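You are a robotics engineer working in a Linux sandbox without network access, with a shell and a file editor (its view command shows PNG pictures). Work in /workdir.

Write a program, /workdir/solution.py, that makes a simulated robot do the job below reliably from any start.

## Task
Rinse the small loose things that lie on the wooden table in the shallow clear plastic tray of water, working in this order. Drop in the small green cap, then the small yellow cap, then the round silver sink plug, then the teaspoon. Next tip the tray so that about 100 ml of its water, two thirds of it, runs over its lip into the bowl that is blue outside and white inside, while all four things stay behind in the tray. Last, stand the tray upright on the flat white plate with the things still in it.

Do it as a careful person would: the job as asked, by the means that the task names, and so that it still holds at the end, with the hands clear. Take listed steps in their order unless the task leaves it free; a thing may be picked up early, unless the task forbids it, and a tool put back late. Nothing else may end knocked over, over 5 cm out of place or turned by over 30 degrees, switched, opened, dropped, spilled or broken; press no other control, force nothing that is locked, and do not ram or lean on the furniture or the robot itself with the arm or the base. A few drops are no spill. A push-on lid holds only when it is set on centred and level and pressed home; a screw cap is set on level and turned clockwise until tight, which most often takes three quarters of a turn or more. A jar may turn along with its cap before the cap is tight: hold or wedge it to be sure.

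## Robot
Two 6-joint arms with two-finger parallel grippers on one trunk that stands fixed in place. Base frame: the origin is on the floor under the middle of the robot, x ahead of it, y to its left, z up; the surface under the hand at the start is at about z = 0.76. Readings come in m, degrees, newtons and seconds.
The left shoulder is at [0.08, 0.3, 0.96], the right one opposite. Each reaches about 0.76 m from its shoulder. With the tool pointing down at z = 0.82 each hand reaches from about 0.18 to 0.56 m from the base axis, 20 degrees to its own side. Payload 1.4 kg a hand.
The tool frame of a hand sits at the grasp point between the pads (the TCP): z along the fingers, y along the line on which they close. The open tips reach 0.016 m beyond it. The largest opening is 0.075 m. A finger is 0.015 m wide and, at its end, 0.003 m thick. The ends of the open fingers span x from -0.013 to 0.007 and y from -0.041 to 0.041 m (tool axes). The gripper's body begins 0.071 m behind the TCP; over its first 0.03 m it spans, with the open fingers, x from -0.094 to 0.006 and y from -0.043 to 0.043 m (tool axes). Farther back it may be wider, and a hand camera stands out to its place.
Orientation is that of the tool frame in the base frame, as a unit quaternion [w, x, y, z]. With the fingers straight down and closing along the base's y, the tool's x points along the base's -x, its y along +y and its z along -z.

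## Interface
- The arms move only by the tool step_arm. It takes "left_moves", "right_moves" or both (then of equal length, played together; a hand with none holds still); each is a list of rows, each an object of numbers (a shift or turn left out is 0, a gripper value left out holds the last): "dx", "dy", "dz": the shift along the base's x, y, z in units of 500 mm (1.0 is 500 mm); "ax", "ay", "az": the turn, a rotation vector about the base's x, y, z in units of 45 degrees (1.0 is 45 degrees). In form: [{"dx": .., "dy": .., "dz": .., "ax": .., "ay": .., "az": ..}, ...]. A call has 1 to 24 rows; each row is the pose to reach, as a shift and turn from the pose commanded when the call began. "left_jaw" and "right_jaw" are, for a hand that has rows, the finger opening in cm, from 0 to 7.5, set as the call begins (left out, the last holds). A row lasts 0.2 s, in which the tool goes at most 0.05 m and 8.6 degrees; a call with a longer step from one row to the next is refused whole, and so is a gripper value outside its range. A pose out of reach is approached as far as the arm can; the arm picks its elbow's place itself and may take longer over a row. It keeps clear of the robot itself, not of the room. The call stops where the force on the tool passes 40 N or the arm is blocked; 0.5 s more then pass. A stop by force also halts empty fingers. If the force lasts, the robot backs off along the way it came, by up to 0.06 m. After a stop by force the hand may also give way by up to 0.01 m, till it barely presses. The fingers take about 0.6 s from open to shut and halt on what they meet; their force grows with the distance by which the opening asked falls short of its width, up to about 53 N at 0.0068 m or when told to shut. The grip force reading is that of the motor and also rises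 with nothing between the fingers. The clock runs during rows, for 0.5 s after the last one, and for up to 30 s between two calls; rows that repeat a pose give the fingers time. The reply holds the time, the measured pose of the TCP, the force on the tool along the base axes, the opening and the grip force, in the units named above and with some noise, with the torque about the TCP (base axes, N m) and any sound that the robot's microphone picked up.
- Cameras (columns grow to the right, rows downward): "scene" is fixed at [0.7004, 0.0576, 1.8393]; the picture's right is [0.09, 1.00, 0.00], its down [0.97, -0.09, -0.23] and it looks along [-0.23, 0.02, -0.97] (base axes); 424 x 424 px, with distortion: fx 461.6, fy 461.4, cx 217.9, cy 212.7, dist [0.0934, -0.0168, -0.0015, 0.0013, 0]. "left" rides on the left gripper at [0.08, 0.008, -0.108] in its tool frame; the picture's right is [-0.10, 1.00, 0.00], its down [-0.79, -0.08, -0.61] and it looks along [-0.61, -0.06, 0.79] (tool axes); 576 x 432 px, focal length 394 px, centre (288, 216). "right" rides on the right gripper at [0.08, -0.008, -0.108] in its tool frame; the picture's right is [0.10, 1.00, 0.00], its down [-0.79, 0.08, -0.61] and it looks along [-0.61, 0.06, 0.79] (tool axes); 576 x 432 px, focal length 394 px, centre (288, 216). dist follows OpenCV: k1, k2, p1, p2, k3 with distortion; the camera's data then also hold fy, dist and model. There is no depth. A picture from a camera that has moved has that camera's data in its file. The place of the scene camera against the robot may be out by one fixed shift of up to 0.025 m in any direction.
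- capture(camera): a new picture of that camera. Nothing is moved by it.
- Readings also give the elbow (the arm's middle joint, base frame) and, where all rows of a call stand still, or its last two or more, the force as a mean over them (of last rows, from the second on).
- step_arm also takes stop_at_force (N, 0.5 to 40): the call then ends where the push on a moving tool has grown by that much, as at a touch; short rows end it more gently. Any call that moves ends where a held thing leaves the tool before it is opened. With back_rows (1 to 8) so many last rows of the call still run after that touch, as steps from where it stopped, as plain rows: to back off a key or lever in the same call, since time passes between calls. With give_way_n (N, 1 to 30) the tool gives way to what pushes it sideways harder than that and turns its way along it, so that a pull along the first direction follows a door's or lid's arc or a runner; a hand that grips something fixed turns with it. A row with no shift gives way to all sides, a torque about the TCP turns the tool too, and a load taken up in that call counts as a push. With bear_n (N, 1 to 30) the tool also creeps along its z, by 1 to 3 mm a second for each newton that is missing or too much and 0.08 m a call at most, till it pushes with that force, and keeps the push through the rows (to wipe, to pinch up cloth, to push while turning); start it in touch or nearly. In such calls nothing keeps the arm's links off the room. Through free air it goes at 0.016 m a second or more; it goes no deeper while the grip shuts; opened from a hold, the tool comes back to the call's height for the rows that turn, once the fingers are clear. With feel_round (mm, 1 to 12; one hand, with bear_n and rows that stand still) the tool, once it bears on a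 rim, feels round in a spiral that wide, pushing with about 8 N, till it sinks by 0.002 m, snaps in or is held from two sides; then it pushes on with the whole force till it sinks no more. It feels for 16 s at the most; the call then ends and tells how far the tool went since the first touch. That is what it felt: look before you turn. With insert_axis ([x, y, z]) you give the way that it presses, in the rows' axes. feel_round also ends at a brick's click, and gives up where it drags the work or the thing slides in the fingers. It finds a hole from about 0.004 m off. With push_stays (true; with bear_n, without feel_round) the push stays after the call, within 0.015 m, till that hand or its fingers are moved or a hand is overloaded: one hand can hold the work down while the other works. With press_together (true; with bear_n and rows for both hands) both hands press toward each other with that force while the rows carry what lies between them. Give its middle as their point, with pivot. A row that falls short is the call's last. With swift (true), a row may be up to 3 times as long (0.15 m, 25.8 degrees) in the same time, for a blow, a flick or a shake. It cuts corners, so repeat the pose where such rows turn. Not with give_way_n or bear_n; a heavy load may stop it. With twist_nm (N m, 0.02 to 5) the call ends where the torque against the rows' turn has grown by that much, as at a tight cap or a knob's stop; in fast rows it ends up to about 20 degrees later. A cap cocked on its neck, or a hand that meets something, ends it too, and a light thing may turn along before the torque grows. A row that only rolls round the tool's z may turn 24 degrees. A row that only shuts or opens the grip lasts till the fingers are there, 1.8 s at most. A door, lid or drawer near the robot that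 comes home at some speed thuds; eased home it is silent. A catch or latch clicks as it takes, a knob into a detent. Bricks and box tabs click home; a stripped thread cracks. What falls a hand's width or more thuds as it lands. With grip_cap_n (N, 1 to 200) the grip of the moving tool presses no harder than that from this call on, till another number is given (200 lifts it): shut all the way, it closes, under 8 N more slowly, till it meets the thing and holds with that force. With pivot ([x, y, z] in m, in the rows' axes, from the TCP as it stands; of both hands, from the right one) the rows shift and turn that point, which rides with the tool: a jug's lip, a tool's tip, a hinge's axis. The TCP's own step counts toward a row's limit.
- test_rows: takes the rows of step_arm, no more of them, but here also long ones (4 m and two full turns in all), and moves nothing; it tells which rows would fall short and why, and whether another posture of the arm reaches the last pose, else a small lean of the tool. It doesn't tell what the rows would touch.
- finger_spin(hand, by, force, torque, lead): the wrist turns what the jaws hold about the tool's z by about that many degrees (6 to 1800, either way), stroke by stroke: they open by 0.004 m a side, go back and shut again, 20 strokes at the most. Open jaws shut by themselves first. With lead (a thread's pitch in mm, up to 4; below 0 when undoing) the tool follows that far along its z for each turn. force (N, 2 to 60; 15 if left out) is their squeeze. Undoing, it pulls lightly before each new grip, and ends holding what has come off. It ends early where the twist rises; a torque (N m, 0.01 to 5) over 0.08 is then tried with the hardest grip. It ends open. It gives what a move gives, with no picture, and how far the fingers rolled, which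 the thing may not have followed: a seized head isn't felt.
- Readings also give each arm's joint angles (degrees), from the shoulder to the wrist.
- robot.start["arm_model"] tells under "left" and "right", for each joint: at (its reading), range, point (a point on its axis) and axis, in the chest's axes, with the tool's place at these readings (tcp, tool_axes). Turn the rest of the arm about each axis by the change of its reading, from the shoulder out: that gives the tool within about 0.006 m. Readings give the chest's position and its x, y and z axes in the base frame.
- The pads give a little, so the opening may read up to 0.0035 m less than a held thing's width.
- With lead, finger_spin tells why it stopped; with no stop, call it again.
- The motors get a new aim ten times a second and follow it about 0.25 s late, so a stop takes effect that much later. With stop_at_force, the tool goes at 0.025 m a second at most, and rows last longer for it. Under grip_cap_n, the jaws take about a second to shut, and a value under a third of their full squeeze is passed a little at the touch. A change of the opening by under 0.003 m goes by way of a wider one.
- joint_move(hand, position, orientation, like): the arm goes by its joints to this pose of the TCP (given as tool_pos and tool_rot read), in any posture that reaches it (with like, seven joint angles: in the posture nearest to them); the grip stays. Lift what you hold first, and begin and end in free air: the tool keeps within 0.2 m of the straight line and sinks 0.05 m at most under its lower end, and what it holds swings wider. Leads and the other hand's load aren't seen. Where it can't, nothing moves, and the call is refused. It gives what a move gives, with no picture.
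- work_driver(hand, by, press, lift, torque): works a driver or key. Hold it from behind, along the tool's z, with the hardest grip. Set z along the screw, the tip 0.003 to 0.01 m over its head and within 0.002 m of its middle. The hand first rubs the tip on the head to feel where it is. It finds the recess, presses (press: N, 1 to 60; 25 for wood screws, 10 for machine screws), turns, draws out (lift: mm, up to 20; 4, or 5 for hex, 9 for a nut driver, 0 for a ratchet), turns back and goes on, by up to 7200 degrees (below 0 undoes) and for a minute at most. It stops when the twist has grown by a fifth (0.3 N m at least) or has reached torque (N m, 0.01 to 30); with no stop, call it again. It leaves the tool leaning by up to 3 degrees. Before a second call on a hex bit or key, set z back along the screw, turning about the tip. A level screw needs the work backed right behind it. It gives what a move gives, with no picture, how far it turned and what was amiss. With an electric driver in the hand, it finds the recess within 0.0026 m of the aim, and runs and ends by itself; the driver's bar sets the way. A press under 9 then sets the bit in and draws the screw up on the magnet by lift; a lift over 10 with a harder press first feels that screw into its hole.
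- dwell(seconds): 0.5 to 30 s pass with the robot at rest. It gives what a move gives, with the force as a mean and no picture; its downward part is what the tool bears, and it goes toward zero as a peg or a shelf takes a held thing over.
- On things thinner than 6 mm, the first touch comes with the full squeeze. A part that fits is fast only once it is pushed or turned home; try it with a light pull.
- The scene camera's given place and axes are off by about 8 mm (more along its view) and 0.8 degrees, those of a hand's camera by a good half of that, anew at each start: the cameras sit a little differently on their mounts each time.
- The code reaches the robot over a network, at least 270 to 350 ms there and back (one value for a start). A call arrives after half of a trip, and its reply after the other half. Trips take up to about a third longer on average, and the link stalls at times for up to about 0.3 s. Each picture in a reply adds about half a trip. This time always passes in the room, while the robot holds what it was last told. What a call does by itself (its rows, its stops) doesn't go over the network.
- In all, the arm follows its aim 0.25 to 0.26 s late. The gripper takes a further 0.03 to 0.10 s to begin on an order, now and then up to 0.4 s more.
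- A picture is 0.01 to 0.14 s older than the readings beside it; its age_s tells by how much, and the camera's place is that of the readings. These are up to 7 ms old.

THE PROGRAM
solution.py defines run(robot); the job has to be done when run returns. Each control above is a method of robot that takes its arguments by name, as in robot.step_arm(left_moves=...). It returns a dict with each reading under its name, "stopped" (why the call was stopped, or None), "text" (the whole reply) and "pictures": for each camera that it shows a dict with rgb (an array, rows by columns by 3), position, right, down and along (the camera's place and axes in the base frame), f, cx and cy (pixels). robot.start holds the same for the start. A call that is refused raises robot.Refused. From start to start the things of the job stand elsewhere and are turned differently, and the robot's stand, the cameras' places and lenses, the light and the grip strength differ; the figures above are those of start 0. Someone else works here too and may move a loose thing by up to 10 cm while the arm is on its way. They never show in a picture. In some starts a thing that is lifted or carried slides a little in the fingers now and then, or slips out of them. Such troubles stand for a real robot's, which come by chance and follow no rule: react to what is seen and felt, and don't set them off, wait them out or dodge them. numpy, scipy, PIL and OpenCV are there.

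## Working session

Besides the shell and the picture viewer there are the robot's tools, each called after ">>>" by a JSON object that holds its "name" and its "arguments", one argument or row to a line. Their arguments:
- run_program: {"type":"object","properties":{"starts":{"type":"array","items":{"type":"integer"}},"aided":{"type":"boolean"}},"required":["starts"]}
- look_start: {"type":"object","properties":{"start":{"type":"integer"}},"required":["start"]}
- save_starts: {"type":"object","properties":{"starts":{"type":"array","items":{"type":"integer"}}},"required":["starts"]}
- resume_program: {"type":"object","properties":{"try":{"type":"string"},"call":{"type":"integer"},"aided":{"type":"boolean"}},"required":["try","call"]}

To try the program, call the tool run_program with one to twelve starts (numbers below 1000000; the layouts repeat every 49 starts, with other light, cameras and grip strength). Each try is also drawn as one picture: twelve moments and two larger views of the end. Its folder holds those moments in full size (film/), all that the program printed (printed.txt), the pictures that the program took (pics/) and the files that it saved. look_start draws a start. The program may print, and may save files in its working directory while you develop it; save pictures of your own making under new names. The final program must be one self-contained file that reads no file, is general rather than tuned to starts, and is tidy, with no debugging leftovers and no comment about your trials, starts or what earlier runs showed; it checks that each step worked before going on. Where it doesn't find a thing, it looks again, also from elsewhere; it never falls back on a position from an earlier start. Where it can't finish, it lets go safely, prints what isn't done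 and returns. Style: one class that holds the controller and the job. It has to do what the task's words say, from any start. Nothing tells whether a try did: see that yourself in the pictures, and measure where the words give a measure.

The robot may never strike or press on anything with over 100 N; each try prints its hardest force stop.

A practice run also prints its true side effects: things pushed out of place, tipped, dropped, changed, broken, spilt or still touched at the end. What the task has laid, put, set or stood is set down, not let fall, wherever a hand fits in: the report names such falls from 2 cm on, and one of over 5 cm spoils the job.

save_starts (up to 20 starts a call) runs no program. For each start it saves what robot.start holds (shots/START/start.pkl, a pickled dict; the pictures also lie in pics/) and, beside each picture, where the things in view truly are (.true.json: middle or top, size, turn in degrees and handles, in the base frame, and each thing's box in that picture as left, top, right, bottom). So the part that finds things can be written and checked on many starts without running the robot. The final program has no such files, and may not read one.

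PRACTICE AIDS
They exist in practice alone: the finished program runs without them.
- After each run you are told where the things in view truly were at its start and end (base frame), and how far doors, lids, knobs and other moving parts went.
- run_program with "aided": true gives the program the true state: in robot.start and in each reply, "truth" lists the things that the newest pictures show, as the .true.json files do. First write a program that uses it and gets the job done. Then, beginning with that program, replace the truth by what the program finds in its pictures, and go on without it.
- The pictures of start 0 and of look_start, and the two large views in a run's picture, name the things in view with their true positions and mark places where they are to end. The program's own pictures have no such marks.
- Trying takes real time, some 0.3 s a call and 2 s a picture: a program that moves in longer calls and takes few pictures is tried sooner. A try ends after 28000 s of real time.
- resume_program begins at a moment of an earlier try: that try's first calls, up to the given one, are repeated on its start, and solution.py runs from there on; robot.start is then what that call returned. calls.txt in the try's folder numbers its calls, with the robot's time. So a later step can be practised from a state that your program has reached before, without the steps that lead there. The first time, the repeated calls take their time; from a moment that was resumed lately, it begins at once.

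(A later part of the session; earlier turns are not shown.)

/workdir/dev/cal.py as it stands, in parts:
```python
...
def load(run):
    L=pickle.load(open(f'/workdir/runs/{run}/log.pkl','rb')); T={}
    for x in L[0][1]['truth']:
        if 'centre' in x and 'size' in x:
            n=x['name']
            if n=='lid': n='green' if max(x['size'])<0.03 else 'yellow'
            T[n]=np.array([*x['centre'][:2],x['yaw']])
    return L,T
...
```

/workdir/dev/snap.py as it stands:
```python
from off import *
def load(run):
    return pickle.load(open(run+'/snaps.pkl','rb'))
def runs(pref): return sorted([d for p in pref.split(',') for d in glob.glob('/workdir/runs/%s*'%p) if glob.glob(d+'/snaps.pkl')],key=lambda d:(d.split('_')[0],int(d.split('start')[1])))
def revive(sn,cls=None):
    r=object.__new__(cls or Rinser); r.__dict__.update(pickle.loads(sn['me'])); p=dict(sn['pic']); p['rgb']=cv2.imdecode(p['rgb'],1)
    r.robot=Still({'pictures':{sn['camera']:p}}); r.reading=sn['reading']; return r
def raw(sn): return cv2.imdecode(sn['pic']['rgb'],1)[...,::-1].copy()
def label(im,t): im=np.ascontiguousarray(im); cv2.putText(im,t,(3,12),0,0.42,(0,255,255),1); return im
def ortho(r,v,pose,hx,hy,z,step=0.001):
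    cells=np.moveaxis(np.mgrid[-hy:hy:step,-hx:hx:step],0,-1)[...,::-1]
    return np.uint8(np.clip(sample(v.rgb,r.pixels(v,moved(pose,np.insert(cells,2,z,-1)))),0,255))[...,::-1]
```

>>> {"name": "run_program", "arguments": {
  "starts": [40,41,42,43,44,45,46,47,48,2001,3517,7730],
  "aided": false
}}

```text
start 40: the program ran to its end; ended at 314 s after 140 calls; force stops 0; side effects: none; picture: runs/039_start40/film.png
truly, at the start (base frame, m): lid middle [0.67, -0.11, 0.765], turned -180.0 degrees; food box top [0.561, 0.023, 0.764], turned 6.0 degrees; lid middle [0.57, -0.11, 0.766], turned -180.0 degrees; plug middle [0.521, -0.24, 0.773], turned 2.0 degrees; teaspoon middle [0.661, -0.29, 0.767], turned -130.0 degrees; food box middle [0.561, 0.023, 0.79], turned 6.0 degrees; cereal bowl middle [0.533, 0.247, 0.794], turned 85.0 degrees; side plate middle [0.742, 0.254, 0.77], turned 1.0 degrees; rice cake pack middle [0.8, -0.2, 0.784], turned -175.0 degrees
truly, at the end (base frame, m): lid middle [0.705, 0.233, 0.781], turned -151.0 degrees; food box top [0.73, 0.253, 0.774], turned 30.0 degrees; lid middle [0.778, 0.277, 0.778], turned -171.0 degrees; plug middle [0.737, 0.256, 0.794], turned -13.0 degrees; teaspoon middle [0.724, 0.265, 0.79], turned -148.0 degrees; food box middle [0.731, 0.253, 0.8], turned 30.0 degrees; cereal bowl middle [0.533, 0.247, 0.794], turned 85.0 degrees; side plate middle [0.742, 0.254, 0.77], turned 1.0 degrees
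truly, parts that move: film tail turns from 0 (shut) to -110 (open) degrees: -0 at the start, -0 to -0 on the way, -0 at the end
Done: the tray stands on the plate, and the bowl shows about 101 ml.

start 41: the program ran to its end; ended at 281 s after 136 calls; force stops 0; side effects: none; picture: runs/039_start41/film.png
truly, at the start (base frame, m): lid middle [0.62, -0.16, 0.765], turned -180.0 degrees; food box top [0.574, -0.018, 0.764], turned -142.0 degrees; lid middle [0.52, -0.16, 0.766], turned -180.0 degrees; plug middle [0.494, -0.354, 0.773], turned 126.0 degrees; teaspoon middle [0.642, -0.258, 0.767], turned -115.0 degrees; food box middle [0.574, -0.018, 0.79], turned -142.0 degrees; cereal bowl middle [0.528, 0.274, 0.794], turned -168.0 degrees; side plate middle [0.73, 0.18, 0.77], turned -180.0 degrees; rice cake pack middle [0.75, -0.25, 0.784], turned -175.0 degrees; film tail middle [0.74, -0.138, 0.771], turned to -0.0 degrees (shut 0.0, open -110.0); cucumber middle [0.72, 0.505, 0.783], turned -88.0 degrees
truly, at the end (base frame, m): lid middle [0.676, 0.18, 0.776], turned -172.0 degrees; food box top [0.73, 0.182, 0.772], turned -168.0 degrees; lid middle [0.771, 0.191, 0.78], turned 147.0 degrees; plug middle [0.722, 0.179, 0.789], turned -165.0 degrees; teaspoon middle [0.733, 0.169, 0.789], turned -168.0 degrees; food box middle [0.729, 0.181, 0.799], turned -168.0 degrees; cereal bowl middle [0.528, 0.274, 0.794], turned -168.0 degrees; side plate middle [0.729, 0.18, 0.77], turned 180.0 degrees
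truly, parts that move: film tail turns from 0 (shut) to -110 (open) degrees: -0 at the start, -0 to -0 on the way, -0 at the end
Done: the tray stands on the plate, and the bowl shows about 93 ml.

start 42: the program ran to its end; ended at 288 s after 134 calls; force stops 0; side effects: none; picture: runs/039_start42/film.png
truly, at the start (base frame, m): lid middle [0.57, -0.06, 0.765], turned -180.0 degrees; food box top [0.539, 0.082, 0.764], turned 84.0 degrees; lid middle [0.47, -0.06, 0.766], turned -180.0 degrees; plug middle [0.436, -0.245, 0.773], turned -98.0 degrees; teaspoon middle [0.509, -0.264, 0.767], turned -97.0 degrees; food box middle [0.539, 0.082, 0.79], turned 84.0 degrees; cereal bowl middle [0.446, 0.379, 0.794], turned 64.0 degrees; side plate middle [0.68, 0.28, 0.77], turned -180.0 degrees; rice cake pack middle [0.7, -0.15, 0.784], turned -175.0 degrees; carrot middle [0.72, -0.42, 0.778], turned -80.0 degrees; ginger root middle [0.71, 0.1, 0.774], turned -110.0 degrees; film tail middle [0.69, -0.038, 0.771], turned to -0.0 degrees (shut 0.0, open -110.0); cucumber middle [0.67, 0.605, 0.783], turned -88.0 degrees
truly, at the end (base frame, m): food box top [0.68, 0.276, 0.773], turned 141.0 degrees; lid middle [0.671, 0.291, 0.778], turned -92.0 degrees; plug middle [0.682, 0.273, 0.799], turned -95.0 degrees; teaspoon middle [0.689, 0.288, 0.796], turned -41.0 degrees; food box middle [0.679, 0.276, 0.799], turned 141.0 degrees; cereal bowl middle [0.446, 0.379, 0.794], turned 64.0 degrees; side plate middle [0.68, 0.28, 0.77], turned -180.0 degrees
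truly, parts that move: film tail turns from 0 (shut) to -110 (open) degrees: -0 at the start, -0 to -0 on the way, -0 at the end
Done: the tray stands on the plate, and the bowl shows about 98 ml.

start 43: the program ran to its end; ended at 310 s after 146 calls; force stops 0; side effects: none; picture: runs/039_start43/film.png
truly, at the start (base frame, m): lid middle [0.67, -0.11, 0.765], turned -180.0 degrees; food box top [0.537, 0.008, 0.764], turned -27.0 degrees; lid middle [0.57, -0.11, 0.766], turned -180.0 degrees; plug middle [0.522, -0.186, 0.773], turned 4.0 degrees; teaspoon middle [0.637, -0.236, 0.767], turned -63.0 degrees; food box middle [0.537, 0.008, 0.79], turned -27.0 degrees; cereal bowl middle [0.56, 0.278, 0.794], turned 89.0 degrees; side plate middle [0.78, 0.23, 0.77], turned -180.0 degrees; rice cake pack middle [0.8, -0.2, 0.784], turned -175.0 degrees
truly, at the end (base frame, m): lid middle [0.752, 0.224, 0.779], turned -51.0 degrees; food box top [0.776, 0.23, 0.773], turned 21.0 degrees; lid middle [0.798, 0.232, 0.778], turned -150.0 degrees; plug middle [0.772, 0.227, 0.799], turned 63.0 degrees; teaspoon middle [0.773, 0.246, 0.794], turned 15.0 degrees; food box middle [0.777, 0.23, 0.799], turned 21.0 degrees; cereal bowl middle [0.56, 0.278, 0.794], turned 89.0 degrees; side plate middle [0.78, 0.23, 0.77], turned 180.0 degrees
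truly, parts that move: film tail turns from 0 (shut) to -110 (open) degrees: -0 at the start, -0 to -0 on the way, -0 at the end
Done: the tray stands on the plate, and the bowl shows about 100 ml.

start 44: the program ran to its end; ended at 271 s after 130 calls; force stops 0; side effects: none; picture: runs/039_start44/film.png
truly, at the start (base frame, m): lid middle [0.62, -0.06, 0.765], turned -180.0 degrees; food box top [0.526, 0.093, 0.764], turned 47.0 degrees; lid middle [0.52, -0.06, 0.766], turned -180.0 degrees; plug middle [0.476, -0.229, 0.773], turned -66.0 degrees; teaspoon middle [0.618, -0.211, 0.767], turned 84.0 degrees; food box middle [0.526, 0.093, 0.79], turned 47.0 degrees; cereal bowl middle [0.507, 0.281, 0.794], turned 179.0 degrees; side plate middle [0.73, 0.28, 0.77], turned -180.0 degrees; rice cake pack middle [0.75, -0.15, 0.784], turned -175.0 degrees; carrot middle [0.77, -0.42, 0.778], turned -80.0 degrees; ginger root middle [0.76, 0.1, 0.774], turned -110.0 degrees; film tail middle [0.74, -0.038, 0.771], turned to -0.0 degrees (shut 0.0, open -110.0)
truly, at the end (base frame, m): lid middle [0.69, 0.257, 0.776], turned -171.0 degrees; food box top [0.731, 0.28, 0.772], turned 31.0 degrees; lid middle [0.767, 0.303, 0.78], turned 175.0 degrees; plug middle [0.729, 0.279, 0.793], turned -97.0 degrees; teaspoon middle [0.74, 0.268, 0.791], turned 33.0 degrees; food box middle [0.731, 0.28, 0.798], turned 31.0 degrees; cereal bowl middle [0.507, 0.281, 0.794], turned 179.0 degrees; side plate middle [0.73, 0.28, 0.77], turned 180.0 degrees
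truly, parts that move: film tail turns from 0 (shut) to -110 (open) degrees: -0 at the start, -0 to -0 on the way, -0 at the end
Done: the tray stands on the plate, and the bowl shows about 104 ml.

start 45: the program ran to its end; ended at 323 s after 154 calls; force stops 0; side effects: none; picture: runs/039_start45/film.png
truly, at the start (base frame, m): lid middle [0.57, -0.06, 0.765], turned -180.0 degrees; food box top [0.564, 0.036, 0.764], turned 7.0 degrees; lid middle [0.47, -0.06, 0.766], turned -180.0 degrees; plug middle [0.516, -0.257, 0.773], turned 114.0 degrees; teaspoon middle [0.532, -0.147, 0.767], turned -169.0 degrees; food box middle [0.564, 0.036, 0.79], turned 7.0 degrees; cereal bowl middle [0.45, 0.266, 0.794], turned 107.0 degrees; side plate middle [0.68, 0.28, 0.77], turned -180.0 degrees; rice cake pack middle [0.7, -0.15, 0.784], turned -175.0 degrees; carrot middle [0.72, -0.42, 0.778], turned -80.0 degrees; ginger root middle [0.71, 0.1, 0.774], turned -110.0 degrees; film tail middle [0.69, -0.038, 0.771], turned to -0.0 degrees (shut 0.0, open -110.0); cucumber middle [0.67, 0.605, 0.783], turned -88.0 degrees
truly, at the end (base frame, m): lid middle [0.672, 0.286, 0.778], turned 67.0 degrees; food box top [0.677, 0.279, 0.773], turned 20.0 degrees; lid middle [0.695, 0.268, 0.78], turned -179.0 degrees; plug middle [0.712, 0.295, 0.794], turned 111.0 degrees; teaspoon middle [0.675, 0.294, 0.79], turned -159.0 degrees; food box middle [0.678, 0.28, 0.799], turned 20.0 degrees; cereal bowl middle [0.45, 0.266, 0.794], turned 107.0 degrees; side plate middle [0.68, 0.28, 0.77], turned 180.0 degrees
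truly, parts that move: film tail turns from 0 (shut) to -110 (open) degrees: -0 at the start, -0 to -0 on the way, -0 at the end
Done: the tray stands on the plate, and the bowl shows about 101 ml.

start 46: the program ran to its end; ended at 296 s after 142 calls; force stops 0; side effects: none; picture: runs/039_start46/film.png
truly, at the start (base frame, m): lid middle [0.57, -0.06, 0.765], turned -180.0 degrees; food box top [0.528, 0.069, 0.764], turned -171.0 degrees; lid middle [0.47, -0.06, 0.766], turned -180.0 degrees; plug middle [0.418, -0.124, 0.773], turned -87.0 degrees; teaspoon middle [0.564, -0.266, 0.767], turned 94.0 degrees; food box middle [0.528, 0.069, 0.79], turned -171.0 degrees; cereal bowl middle [0.457, 0.295, 0.794], turned -6.0 degrees; side plate middle [0.68, 0.28, 0.77], turned -180.0 degrees; rice cake pack middle [0.7, -0.15, 0.784], turned -175.0 degrees; carrot middle [0.72, -0.42, 0.778], turned -80.0 degrees; ginger root middle [0.71, 0.1, 0.774], turned -110.0 degrees; film tail middle [0.69, -0.038, 0.771], turned to -0.0 degrees (shut 0.0, open -110.0); cucumber middle [0.67, 0.605, 0.783], turned -88.0 degrees
truly, at the end (base frame, m): lid middle [0.684, 0.264, 0.778], turned -153.0 degrees; food box top [0.677, 0.284, 0.774], turned -148.0 degrees; lid middle [0.724, 0.31, 0.78], turned 162.0 degrees; plug middle [0.709, 0.302, 0.8], turned -131.0 degrees; teaspoon middle [0.672, 0.296, 0.793], turned -150.0 degrees; food box middle [0.678, 0.282, 0.8], turned -148.0 degrees; cereal bowl middle [0.457, 0.295, 0.794], turned -6.0 degrees; side plate middle [0.68, 0.28, 0.77], turned 180.0 degrees
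truly, parts that move: film tail turns from 0 (shut) to -110 (open) degrees: -0 at the start, -0 to -0 on the way, -0 at the end
Done: the tray stands on the plate, and the bowl shows about 104 ml.

start 47: the program ran to its end; ended at 304 s after 147 calls; force stops 0; side effects: none; picture: runs/039_start47/film.png
truly, at the start (base frame, m): lid middle [0.67, -0.11, 0.765], turned -180.0 degrees; food box top [0.534, 0.027, 0.764], turned 44.0 degrees; lid middle [0.57, -0.11, 0.766], turned -180.0 degrees; plug middle [0.584, -0.291, 0.773], turned -41.0 degrees; teaspoon middle [0.702, -0.293, 0.767], turned 67.0 degrees; food box middle [0.534, 0.027, 0.79], turned 44.0 degrees; cereal bowl middle [0.56, 0.295, 0.794], turned -134.0 degrees; side plate middle [0.78, 0.23, 0.77], turned -180.0 degrees; rice cake pack middle [0.8, -0.2, 0.784], turned -175.0 degrees
truly, at the end (base frame, m): lid middle [0.733, 0.259, 0.782], turned -70.0 degrees; food box top [0.767, 0.231, 0.774], turned 137.0 degrees; lid middle [0.803, 0.191, 0.778], turned -64.0 degrees; plug middle [0.779, 0.22, 0.795], turned 87.0 degrees; teaspoon middle [0.777, 0.24, 0.797], turned 140.0 degrees; food box middle [0.768, 0.231, 0.801], turned 137.0 degrees; cereal bowl middle [0.56, 0.295, 0.794], turned -134.0 degrees; side plate middle [0.78, 0.23, 0.77], turned 180.0 degrees
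truly, parts that move: film tail turns from 0 (shut) to -110 (open) degrees: -0 at the start, -0 to -0 on the way, -0 at the end
Done: the tray stands on the plate, and the bowl shows about 102 ml.

start 48: the program ran to its end; ended at 302 s after 143 calls; force stops 0; side effects: none; picture: runs/039_start48/film.png
truly, at the start (base frame, m): lid middle [0.57, -0.11, 0.765], turned -180.0 degrees; food box top [0.529, 0.054, 0.764], turned 12.0 degrees; lid middle [0.47, -0.11, 0.766], turned -180.0 degrees; plug middle [0.42, -0.204, 0.773], turned -87.0 degrees; teaspoon middle [0.522, -0.283, 0.767], turned 9.0 degrees; food box middle [0.529, 0.054, 0.79], turned 12.0 degrees; cereal bowl middle [0.453, 0.27, 0.794], turned 143.0 degrees; side plate middle [0.68, 0.23, 0.77], turned -180.0 degrees; rice cake pack middle [0.7, -0.2, 0.784], turned -175.0 degrees; film tail middle [0.69, -0.088, 0.771], turned to -0.0 degrees (shut 0.0, open -110.0); carrot middle [0.72, -0.47, 0.778], turned -80.0 degrees; ginger root middle [0.71, 0.05, 0.774], turned -110.0 degrees
truly, at the end (base frame, m): lid middle [0.636, 0.214, 0.78], turned -164.0 degrees; food box top [0.677, 0.23, 0.773], turned 22.0 degrees; lid middle [0.728, 0.239, 0.777], turned -128.0 degrees; plug middle [0.681, 0.232, 0.79], turned -10.0 degrees; teaspoon middle [0.672, 0.243, 0.788], turned 20.0 degrees; food box middle [0.678, 0.231, 0.799], turned 22.0 degrees; cereal bowl middle [0.453, 0.27, 0.794], turned 143.0 degrees; side plate middle [0.68, 0.23, 0.77], turned 180.0 degrees
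truly, parts that move: film tail turns from 0 (shut) to -110 (open) degrees: -0 at the start, -0 to -0 on the way, -0 at the end
Done: the tray stands on the plate, and the bowl shows about 98 ml.

start 2001: the program ran to its end; ended at 317 s after 153 calls; force stops 0; side effects: none; picture: runs/039_start2001/film.png
truly, at the start (base frame, m): lid middle [0.62, -0.16, 0.765], turned -180.0 degrees; food box top [0.574, -0.018, 0.764], turned -142.0 degrees; lid middle [0.52, -0.16, 0.766], turned -180.0 degrees; plug middle [0.494, -0.354, 0.773], turned 126.0 degrees; teaspoon middle [0.642, -0.258, 0.767], turned -115.0 degrees; food box middle [0.574, -0.018, 0.79], turned -142.0 degrees; cereal bowl middle [0.528, 0.274, 0.794], turned -168.0 degrees; side plate middle [0.73, 0.18, 0.77], turned -180.0 degrees; rice cake pack middle [0.75, -0.25, 0.784], turned -175.0 degrees; film tail middle [0.74, -0.138, 0.771], turned to -0.0 degrees (shut 0.0, open -110.0); cucumber middle [0.72, 0.505, 0.783], turned -88.0 degrees
truly, at the end (base frame, m): food box top [0.731, 0.17, 0.774], turned -172.0 degrees; plug middle [0.736, 0.172, 0.788], turned -159.0 degrees; teaspoon middle [0.729, 0.184, 0.783], turned -171.0 degrees; food box middle [0.731, 0.173, 0.801], turned -172.0 degrees; cereal bowl middle [0.528, 0.274, 0.794], turned -168.0 degrees; side plate middle [0.729, 0.18, 0.77], turned 180.0 degrees
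truly, parts that move: film tail turns from 0 (shut) to -110 (open) degrees: -0 at the start, -0 to -0 on the way, -0 at the end
Done: the tray stands on the plate, and the bowl shows about 100 ml.

start 3517: the program ran to its end; ended at 285 s after 132 calls; force stops 0; side effects: none; picture: runs/039_start3517/film.png
truly, at the start (base frame, m): lid middle [0.62, -0.06, 0.765], turned -180.0 degrees; food box top [0.511, 0.155, 0.764], turned -18.0 degrees; lid middle [0.52, -0.06, 0.766], turned -180.0 degrees; plug middle [0.614, -0.141, 0.773], turned 179.0 degrees; teaspoon middle [0.611, -0.283, 0.767], turned -140.0 degrees; food box middle [0.511, 0.155, 0.79], turned -18.0 degrees; cereal bowl middle [0.526, 0.404, 0.794], turned 76.0 degrees; side plate middle [0.73, 0.28, 0.77], turned -180.0 degrees; rice cake pack middle [0.75, -0.15, 0.784], turned -175.0 degrees; ginger root middle [0.76, 0.1, 0.774], turned -110.0 degrees; film tail middle [0.74, -0.038, 0.771], turned to -0.0 degrees (shut 0.0, open -110.0)
truly, at the end (base frame, m): food box top [0.728, 0.278, 0.774], turned -42.0 degrees; lid middle [0.763, 0.238, 0.781], turned 178.0 degrees; plug middle [0.754, 0.256, 0.8], turned -171.0 degrees; teaspoon middle [0.737, 0.286, 0.791], turned 136.0 degrees; food box middle [0.728, 0.278, 0.8], turned -42.0 degrees; cereal bowl middle [0.526, 0.404, 0.794], turned 76.0 degrees; side plate middle [0.73, 0.28, 0.77], turned 180.0 degrees
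truly, parts that move: film tail turns from 0 (shut) to -110 (open) degrees: -0 at the start, -0 to -0 on the way, -0 at the end
Done: the tray stands on the plate, and the bowl shows about 104 ml.

start 7730: the program ran to its end; ended at 289 s after 141 calls; force stops 0; side effects: none; picture: runs/039_start7730/film.png
truly, at the start (base frame, m): lid middle [0.57, -0.06, 0.765], turned -180.0 degrees; food box top [0.515, 0.07, 0.764], turned 149.0 degrees; lid middle [0.47, -0.06, 0.766], turned -180.0 degrees; plug middle [0.412, -0.212, 0.773], turned -103.0 degrees; teaspoon middle [0.573, -0.166, 0.767], turned -43.0 degrees; food box middle [0.515, 0.07, 0.79], turned 149.0 degrees; cereal bowl middle [0.44, 0.297, 0.794], turned 26.0 degrees; side plate middle [0.68, 0.28, 0.77], turned -180.0 degrees; rice cake pack middle [0.7, -0.15, 0.784], turned -175.0 degrees; carrot middle [0.72, -0.42, 0.778], turned -80.0 degrees; ginger root middle [0.71, 0.1, 0.774], turned -110.0 degrees; film tail middle [0.69, -0.038, 0.771], turned to -0.0 degrees (shut 0.0, open -110.0); cucumber middle [0.67, 0.605, 0.783], turned -88.0 degrees
truly, at the end (base frame, m): lid middle [0.678, 0.284, 0.778], turned -83.0 degrees; food box top [0.676, 0.28, 0.773], turned 150.0 degrees; lid middle [0.714, 0.245, 0.778], turned -129.0 degrees; plug middle [0.673, 0.28, 0.797], turned -135.0 degrees; teaspoon middle [0.685, 0.293, 0.792], turned -34.0 degrees; food box middle [0.677, 0.28, 0.799], turned 150.0 degrees; cereal bowl middle [0.44, 0.297, 0.794], turned 26.0 degrees; side plate middle [0.68, 0.28, 0.77], turned -180.0 degrees
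truly, parts that move: film tail turns from 0 (shut) to -110 (open) degrees: -0 at the start, -0 to -0 on the way, -0 at the end
Done: the tray stands on the plate, and the bowl shows about 100 ml.
```

View /workdir/runs/039_start2001/film.png

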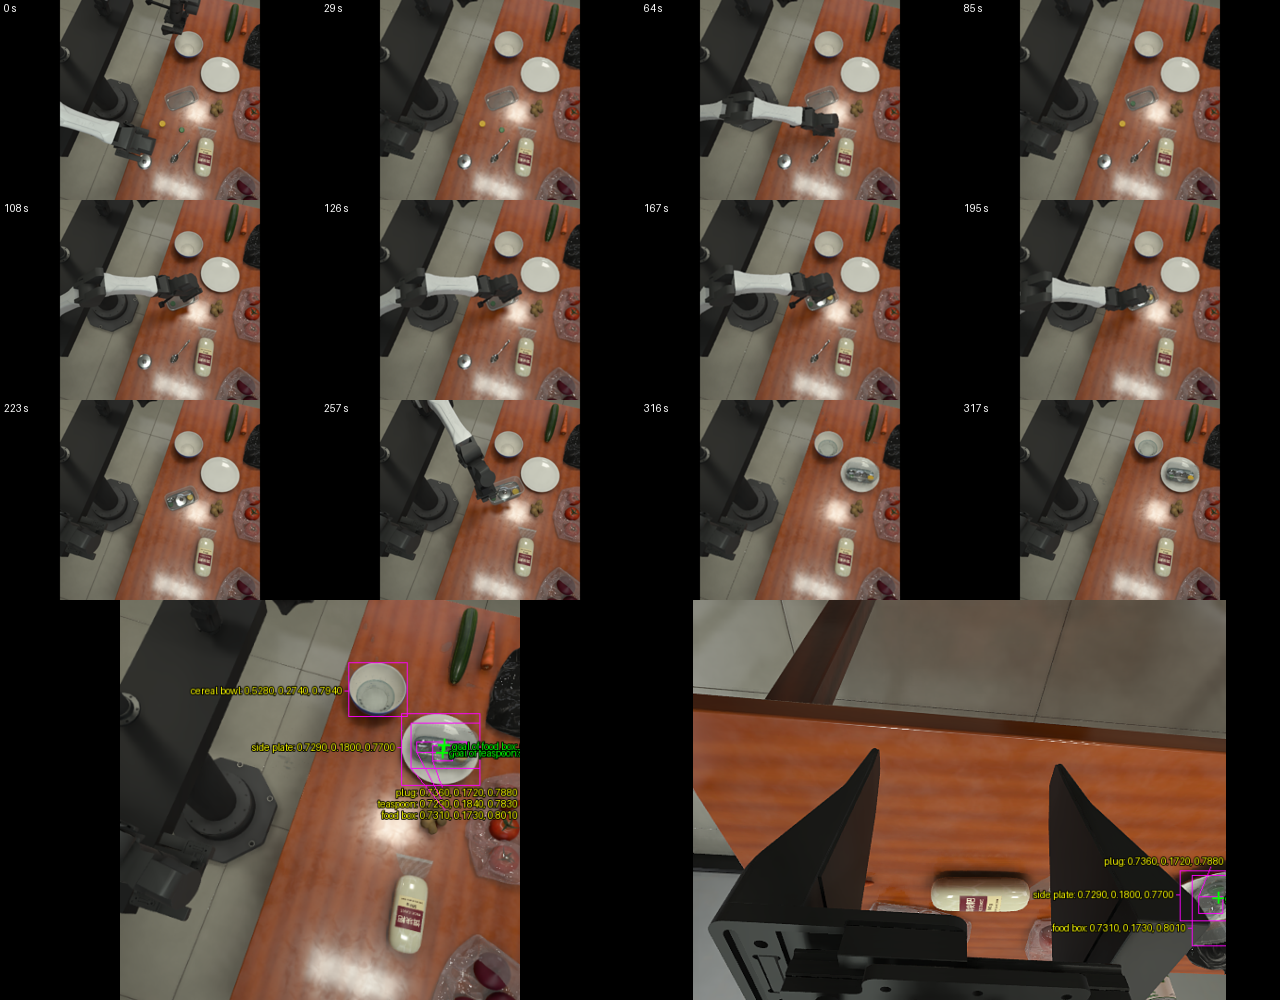

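```bash
cd /workdir && ls runs/039_start2001 runs/039_start2001/film; ls runs/039_start2001/pics | tr '\n' ' '; echo; cut -c1-200 runs/039_start2001/calls.txt | sed -n 1,60p
```

```text
runs/039_start2001:
calls.txt
film
film.png
pics
printed.txt
solution.py

runs/039_start2001/film:
00_0s.png
01_29s.png
02_64s.png
03_85s.png
04_108s.png
05_126s.png
06_167s.png
07_195s.png
08_223s.png
09_257s.png
10_316s.png
11_317s.png
000_left.json 000_left.png 000_right.json 000_right.png 000_scene.json 000_scene.png 003_scene.json 003_scene.png 006_left.json 006_left.png 008_left.json 008_left.png 011_left.json 011_left.png 013_left.json 013_left.png 017_right.json 017_right.png 020_right.json 020_right.png 022_right.json 022_right.png 025_right.json 025_right.png 027_scene.json 027_scene.png 028_scene.json 028_scene.png 032_right.json 032_right.png 042_scene.json 042_scene.png 052_scene.json 052_scene.png 053_scene.json 053_scene.png 057_right.json 057_right.png 066_scene.json 066_scene.png 070_scene.json 070_scene.png 073_scene.json 073_scene.png 081_scene.json 081_scene.png 082_scene.json 082_scene.png 085_right.json 085_right.png 094_scene.json 094_scene.png 103_scene.json 103_scene.png 104_scene.json 104_scene.png 107_right.json 107_right.png 118_scene.json 118_scene.png 119_right.json 119_right.png 121_scene.json 121_scene.png 124_scene.json 124_scene.png 125_right.json 125_right.png 134_scene.json 134_scene.png 135_scene.json 135_scene.png 138_scene.json 138_scene.png 149_scene.json 149_scene.png 150_left.json 150_left.png 152_scene.json 152_scene.png 154_scene.json 154_scene.png 155_left.json 155_left.png 163_scene.json 163_scene.png 166_scene.json 166_scene.png 177_scene.json 177_scene.png 
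1 2.1 s step_arm
2 4.4 s step_arm
3 4.7 s capture
4 11.9 s step_arm
5 12.3 s capture
6 15.6 s step_arm
7 15.9 s capture
8 20.5 s step_arm
9 20.8 s capture
10 25.0 s step_arm
11 25.3 s capture
12 29.3 s step_arm
13 32.4 s step_arm
14 32.7 s capture
15 36.2 s step_arm
16 36.6 s capture
17 39.5 s step_arm
18 39.9 s capture
19 44.0 s step_arm
20 44.3 s capture
21 48.4 s step_arm
22 48.7 s capture
23 49.4 s capture
24 53.9 s step_arm
25 55.7 s step_arm
26 56.0 s capture
27 58.7 s step_arm
28 60.0 s step_arm
29 63.8 s step_arm
30 66.2 s step_arm
31 67.7 s step_arm
32 70.1 s step_arm
33 71.4 s step_arm
34 71.7 s capture
35 73.5 s step_arm
36 74.8 s step_arm
37 76.5 s step_arm
38 78.1 s step_arm
39 79.7 s step_arm
40 81.2 s step_arm
41 85.0 s step_arm
42 85.4 s capture
43 86.4 s capture
44 90.3 s step_arm
45 92.1 s step_arm
46 92.5 s capture
47 95.0 s step_arm
48 99.1 s step_arm
49 101.5 s step_arm
50 103.0 s step_arm
51 105.6 s step_arm
52 107.3 s step_arm
53 107.6 s capture
54 110.6 s step_arm
55 113.5 s step_arm
56 113.8 s capture
57 117.0 s step_arm
58 118.7 s step_arm
59 119.0 s capture
60 120.8 s step_arm
```

```bash
cd /workdir && cat > dev/v3.py <<'EOF'
import sys, glob, json, numpy as np, cv2
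ends = {40:((.73,.253),(.533,.247)),41:((.73,.182),(.528,.274)),42:((.68,.276),(.446,.379)),43:((.776,.23),(.56,.278)),
44:((.731,.28),(.507,.281)),45:((.677,.279),(.45,.266)),46:((.677,.284),(.457,.295)),47:((.767,.231),(.56,.295)),
48:((.677,.23),(.453,.27)),2001:((.731,.17),(.528,.274)),3517:((.728,.278),(.526,.404)),7730:((.676,.28),(.44,.297))}
tiles=[]
for s,(tray,bowl) in ends.items():
    f=sorted(glob.glob(f'runs/039_start{s}/pics/*_scene.png'))[-1]
    im=cv2.imread(f); c=json.load(open(f[:-4]+'.json'))
    R=np.array([c['right'],c['down'],c['along']])
    row=[]
    for p,h,w in ((tray,48,288),(bowl,36,144)):
        v=R@(np.r_[p,0.79]-c['position']); u=(v[:2]/v[2]*c.get('f',c.get('fx'))+[c['cx'],c['cy']]).astype(int)
        crop=cv2.getRectSubPix(im,(2*h,2*h),(float(u[0]),float(u[1])))
        crop=cv2.resize(crop,(w,w),interpolation=cv2.INTER_CUBIC)
        row.append(np.pad(crop,((0,288-w),(0,0),(0,0))))
    t=np.hstack(row); cv2.putText(t,str(s),(300,220),0,0.9,(255,255,255),2); tiles.append(t)
cv2.imwrite('dev/m.png',np.vstack([np.hstack(tiles[i:i+3]) for i in range(0,12,3)]))
EOF
python3 dev/v3.py; python3 -c "
import cv2; print(cv2.imread('/workdir/runs/039_start2001/film/11_317s.png').shape)"
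```

```text
(400, 640, 3)
```

View /workdir/dev/m.png

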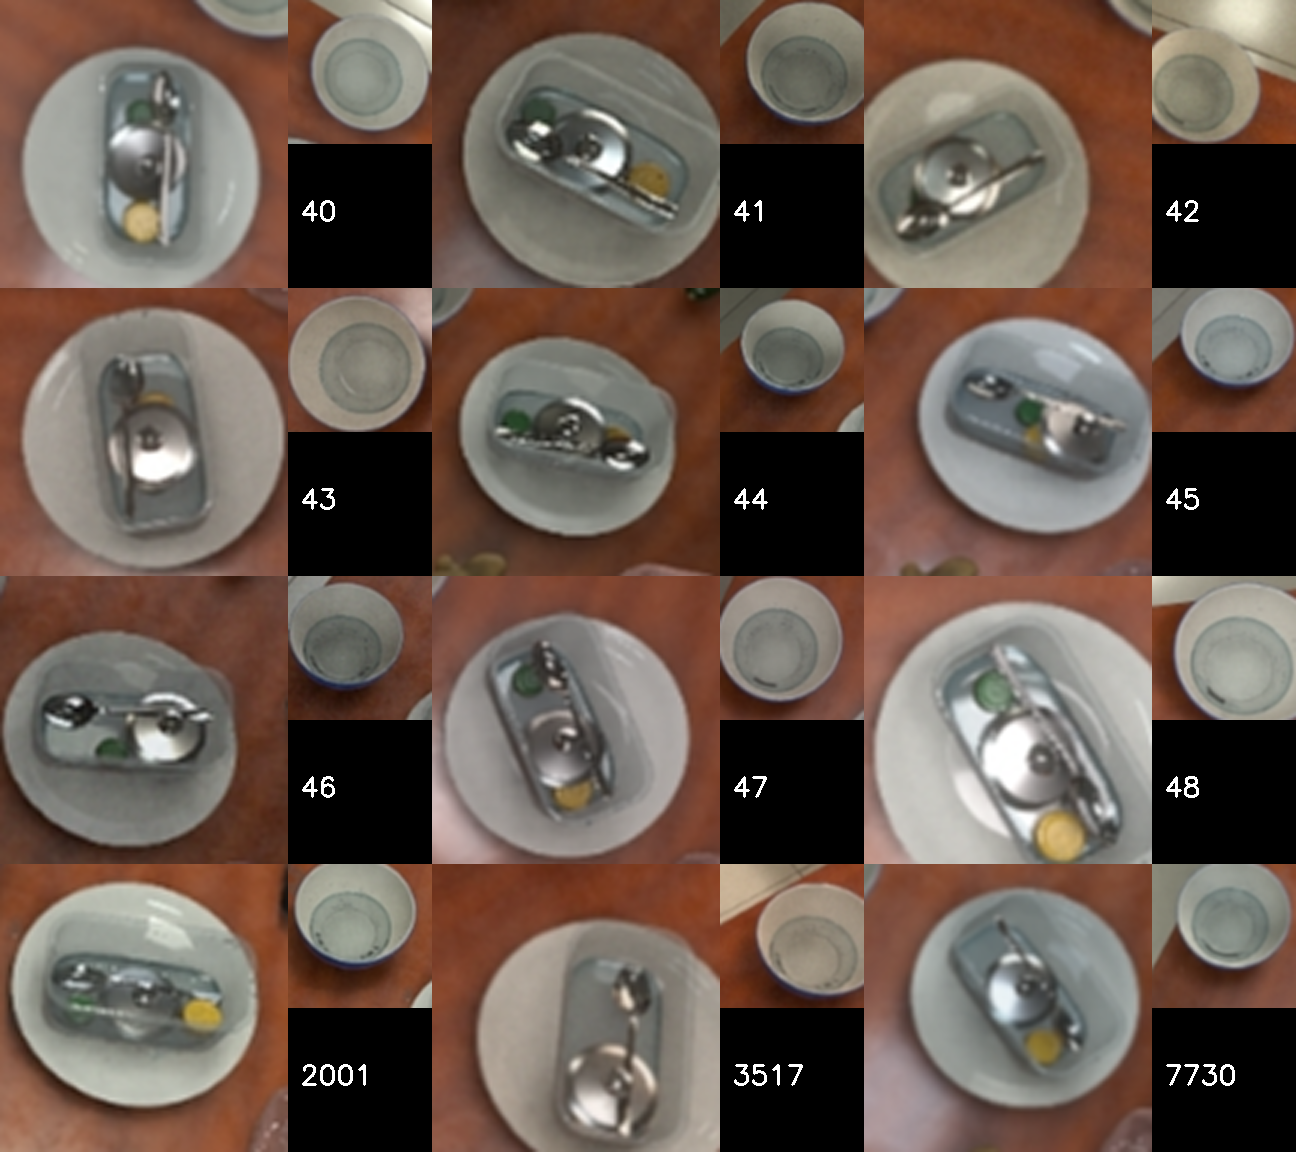

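```bash
cd /workdir && cat > dev/v4.py <<'EOF'
import sys, glob, json, os, numpy as np, cv2
cases={42:((.539,.082),(.68,.276)),3517:((.511,.155),(.728,.278))}
tiles=[]
for s,(a,b) in cases.items():
    fs=sorted(glob.glob(f'runs/039_start{s}/pics/*.png'))
    print(s,[os.path.basename(f)[:-4] for f in fs]); print(sorted(os.listdir(f'runs/039_start{s}/film')))
    sel=[f for f in fs if int(os.path.basename(f)[:3])>36]
    row=[]
    for k,f in enumerate(sel):
        im=cv2.imread(f); c=json.load(open(f[:-4]+'.json'))
        R=np.array([c['right'],c['down'],c['along']]); fl=c.get('f',c.get('fx'))
        p=b if k>=len(sel)-1 else a
        v=R@(np.r_[p,0.78]-c['position']); u=v[:2]/v[2]*fl+[c['cx'],c['cy']]
        if not(0<u[0]<im.shape[1] and 0<u[1]<im.shape[0]): 
            if k<len(sel)-4: continue
            crop=im
        else:
            h=int(0.125*fl/v[2]); crop=cv2.getRectSubPix(im,(2*h,2*h),(float(u[0]),float(u[1])))
        t=cv2.resize(crop,(200,200),interpolation=cv2.INTER_CUBIC)
        cv2.putText(t,f'{s} '+os.path.basename(f)[:-4],(3,14),0,0.5,(255,255,0),1); row.append(t)
    while len(row)%7: row.append(np.zeros((200,200,3),np.uint8))
    tiles+=row
cv2.imwrite('dev/m.png',np.vstack([np.hstack(tiles[i:i+7]) for i in range(0,len(tiles),7)]))
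EOF
python3 dev/v4.py
```

```text
42 ['000_left', '000_right', '000_scene', '003_scene', '006_left', '008_left', '011_left', '013_left', '017_right', '020_right', '022_right', '025_right', '027_scene', '028_scene', '032_right', '041_scene', '051_scene', '052_scene', '056_left', '065_scene', '075_scene', '076_scene', '079_right', '090_scene', '099_scene', '100_scene', '103_right', '114_scene', '122_scene', '123_scene', '126_scene', '136_scene', '146_scene', '149_scene', '160_scene']
['00_0s.png', '01_29s.png', '02_57s.png', '03_78s.png', '04_95s.png', '05_117s.png', '06_140s.png', '07_162s.png', '08_189s.png', '09_211s.png', '10_262s.png', '11_288s.png']
3517 ['000_left', '000_right', '000_scene', '003_scene', '006_left', '009_left', '011_left', '014_left', '018_right', '020_right', '023_right', '025_right', '028_scene', '029_scene', '033_right', '042_scene', '051_scene', '052_scene', '056_left', '066_scene', '076_scene', '077_scene', '080_right', '092_scene', '100_scene', '101_scene', '104_right', '115_scene', '123_scene', '124_scene', '127_scene', '136_scene', '145_scene', '148_scene', '159_scene']
['00_0s.png', '01_27s.png', '02_50s.png', '03_80s.png', '04_94s.png', '05_119s.png', '06_133s.png', '07_158s.png', '08_183s.png', '09_224s.png', '10_260s.png', '11_285s.png']
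```

View /workdir/dev/m.png

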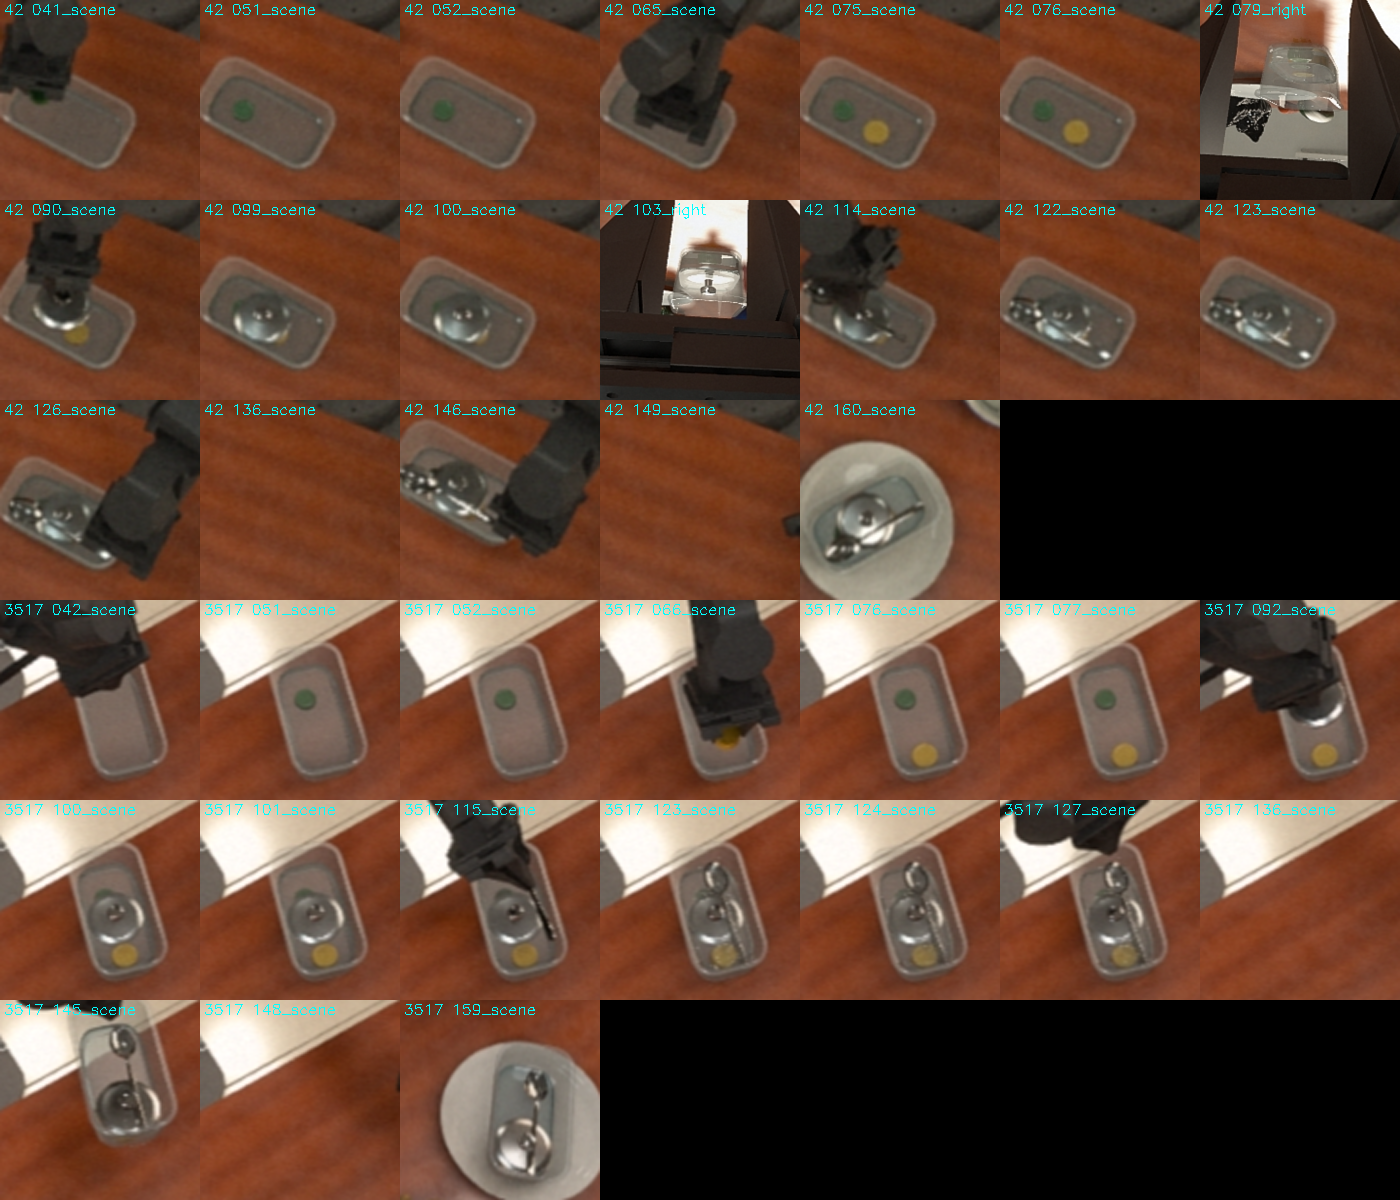

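```bash
cd /workdir && for s in 40 41 42 43 44 45 46 47 48 2001 3517 7730; do echo -n "$s: "; ls runs/039_start$s/pics/*.png | xargs -n1 basename | sed 's/.png//; s/_scene/s/; s/_left/L/; s/_right/R/' | awk 'substr($0,1,3)+0>26' | tr '\n' ' '; echo; done; cat dev/from_snap.py | head -40; cp solution.py dev/final_solution.py; md5sum solution.py dev/final_solution.py
```

```text
40: 028s 029s 033R 042s 052s 053s 057R 066s 074s 075s 079R 087s 095s 096s 099R 103s 106R 120s 128s 129s 132s 142s 151s 154s 165s 
41: 027s 028s 032R 041s 051s 052s 056R 065s 069s 072s 081s 082s 085R 094s 102s 103s 106R 117s 125s 126s 129s 139s 148s 151s 162s 
42: 027s 028s 032R 041s 051s 052s 056L 065s 075s 076s 079R 090s 099s 100s 103R 114s 122s 123s 126s 136s 146s 149s 160s 
43: 028s 029s 033R 045s 046R 056s 057s 061R 072s 080s 081s 084R 093s 094R 102s 103s 106R 117s 120s 123s 132s 133s 137s 148s 158s 161s 172s 
44: 027s 028s 032R 041s 051s 052s 056R 065s 074s 075s 078R 087s 095s 096s 099R 110s 119s 120s 123s 133s 141s 144s 154s 
45: 028s 029s 033R 042s 052s 053s 057R 066s 074s 075s 078R 088s 096s 097s 100R 113s 114s 117R 128s 129R 131s 134s 135R 143s 144s 147s 157s 166s 169s 180s 
46: 028s 029s 033R 043s 053s 054s 058R 067s 077s 078s 082R 092s 101s 102s 105R 120s 129s 130s 133s 146s 155s 158s 169s 
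47: 028s 029s 033R 042s 043R 053s 054s 058R 067s 077s 078s 081R 090s 091R 094s 097s 098R 106s 107s 110R 121s 124s 127s 136s 137s 140s 149s 157s 161s 172s 
48: 028s 029s 033R 043s 053s 054s 058R 067s 068R 071s 074s 082s 083s 086R 096s 104s 105s 108R 120s 121R 129s 130s 133s 144s 153s 156s 167s 
2001: 027s 028s 032R 042s 052s 053s 057R 066s 070s 073s 081s 082s 085R 094s 103s 104s 107R 118s 119R 121s 124s 125R 134s 135s 138s 149s 150L 152s 154s 155L 163s 166s 177s 
3517: 028s 029s 033R 042s 051s 052s 056L 066s 076s 077s 080R 092s 100s 101s 104R 115s 123s 124s 127s 136s 145s 148s 159s 
7730: 028s 029s 033R 042s 051s 052s 056R 065s 066R 076s 077s 081R 090s 091R 099s 100s 103R 116s 117R 119s 122s 123R 132s 133s 136s 145s 153s 156s 167s 
# from_snap.py RUN call < body : writes a logged solution.py that takes up the state saved at that capture and runs the body
from snap import *
import base64,textwrap
snaps,sends=load(runs(sys.argv[1])[0]); sn=[x for x in snaps if x['n']==int(sys.argv[2])][0]
src=''.join(open(f).read() for f in sorted(glob.glob('/workdir/src/[a-z]_*.py')))+open('/workdir/dev/logwrap.py').read().replace('EXTRA, DUMP = True, True','EXTRA, DUMP = False, False')
me=dict(pickle.loads(snaps[0]['me']),**pickle.loads(sn['me']))
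open('/workdir/solution.py','w').write(src+f'''
import base64
def run(robot):
    start = robot.start; robot.start = dict(start, pictures={{h: dict(right=[1, 0, 0], down=[0, 1, 0], along=[0, 0, 1], position=[0, 0, 0]) for h in SIDE}})
    s = Logged(robot); s.robot.n = {sn['n']}; s.robot.truth = {sn['truth']!r}
    s.__dict__.update(pickle.loads(base64.b64decode({base64.b64encode(pickle.dumps(me))!r})))
    try:
{textwrap.indent(sys.stdin.read(),' '*8)}
    finally:
        pickle.dump((s.snaps, s.sends), open('snaps.pkl', 'wb'))
''')
d3abb3a911904ad301733f679e58d6a0  solution.py
d3abb3a911904ad301733f679e58d6a0  dev/final_solution.py
```

```bash
cd /workdir && sed -n 80,102p runs/039_start45/calls.txt | tr '\n' ';'; echo; ls runs/039_start45/film; cat > dev/v5.py <<'EOF'
import json, numpy as np, cv2
def tile(s,n,p):
    f=f'runs/039_start{s}/pics/{n}.png'; im=cv2.imread(f); c=json.load(open(f[:-4]+'.json'))
    if 'scene' in n:
        R=np.array([c['right'],c['down'],c['along']]); fl=c.get('f',c.get('fx'))
        v=R@(np.r_[p,0.77]-c['position']); u=v[:2]/v[2]*fl+[c['cx'],c['cy']]; h=int(0.17*fl/v[2])
        im=cv2.getRectSubPix(im,(2*h,2*h),(float(u[0]),float(u[1])))
    t=cv2.resize(im,(320,320),interpolation=cv2.INTER_CUBIC); cv2.putText(t,f'{s} {n}',(3,16),0,0.6,(255,255,0),1); return t
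a=[tile(40,n,(.661,-.29)) for n in ('096_scene','099_right','103_scene','106_right')]
b=[tile(45,n,(.532,-.147)) for n in ('097_scene','100_right','113_scene','117_right')]
cv2.imwrite('dev/m.png',np.vstack([np.hstack(a),np.hstack(b)]))
EOF
python3 dev/v5.py
```

```text
80 163.1 s step_arm;81 164.9 s step_arm;82 165.3 s capture;83 168.4 s step_arm;84 170.8 s step_arm;85 172.1 s step_arm;86 174.4 s step_arm;87 176.9 s step_arm;88 177.9 s step_arm;89 180.0 s step_arm;90 181.3 s step_arm;91 182.5 s step_arm;92 186.0 s step_arm;93 186.3 s capture;94 187.0 s capture;95 193.1 s step_arm;96 195.0 s step_arm;97 195.3 s capture;98 197.8 s step_arm;99 199.6 s step_arm;100 200.9 s step_arm;101 203.2 s step_arm;102 205.6 s step_arm;
00_0s.png
01_25s.png
02_55s.png
03_78s.png
04_106s.png
05_123s.png
06_159s.png
07_187s.png
08_235s.png
09_258s.png
10_322s.png
11_323s.png
```

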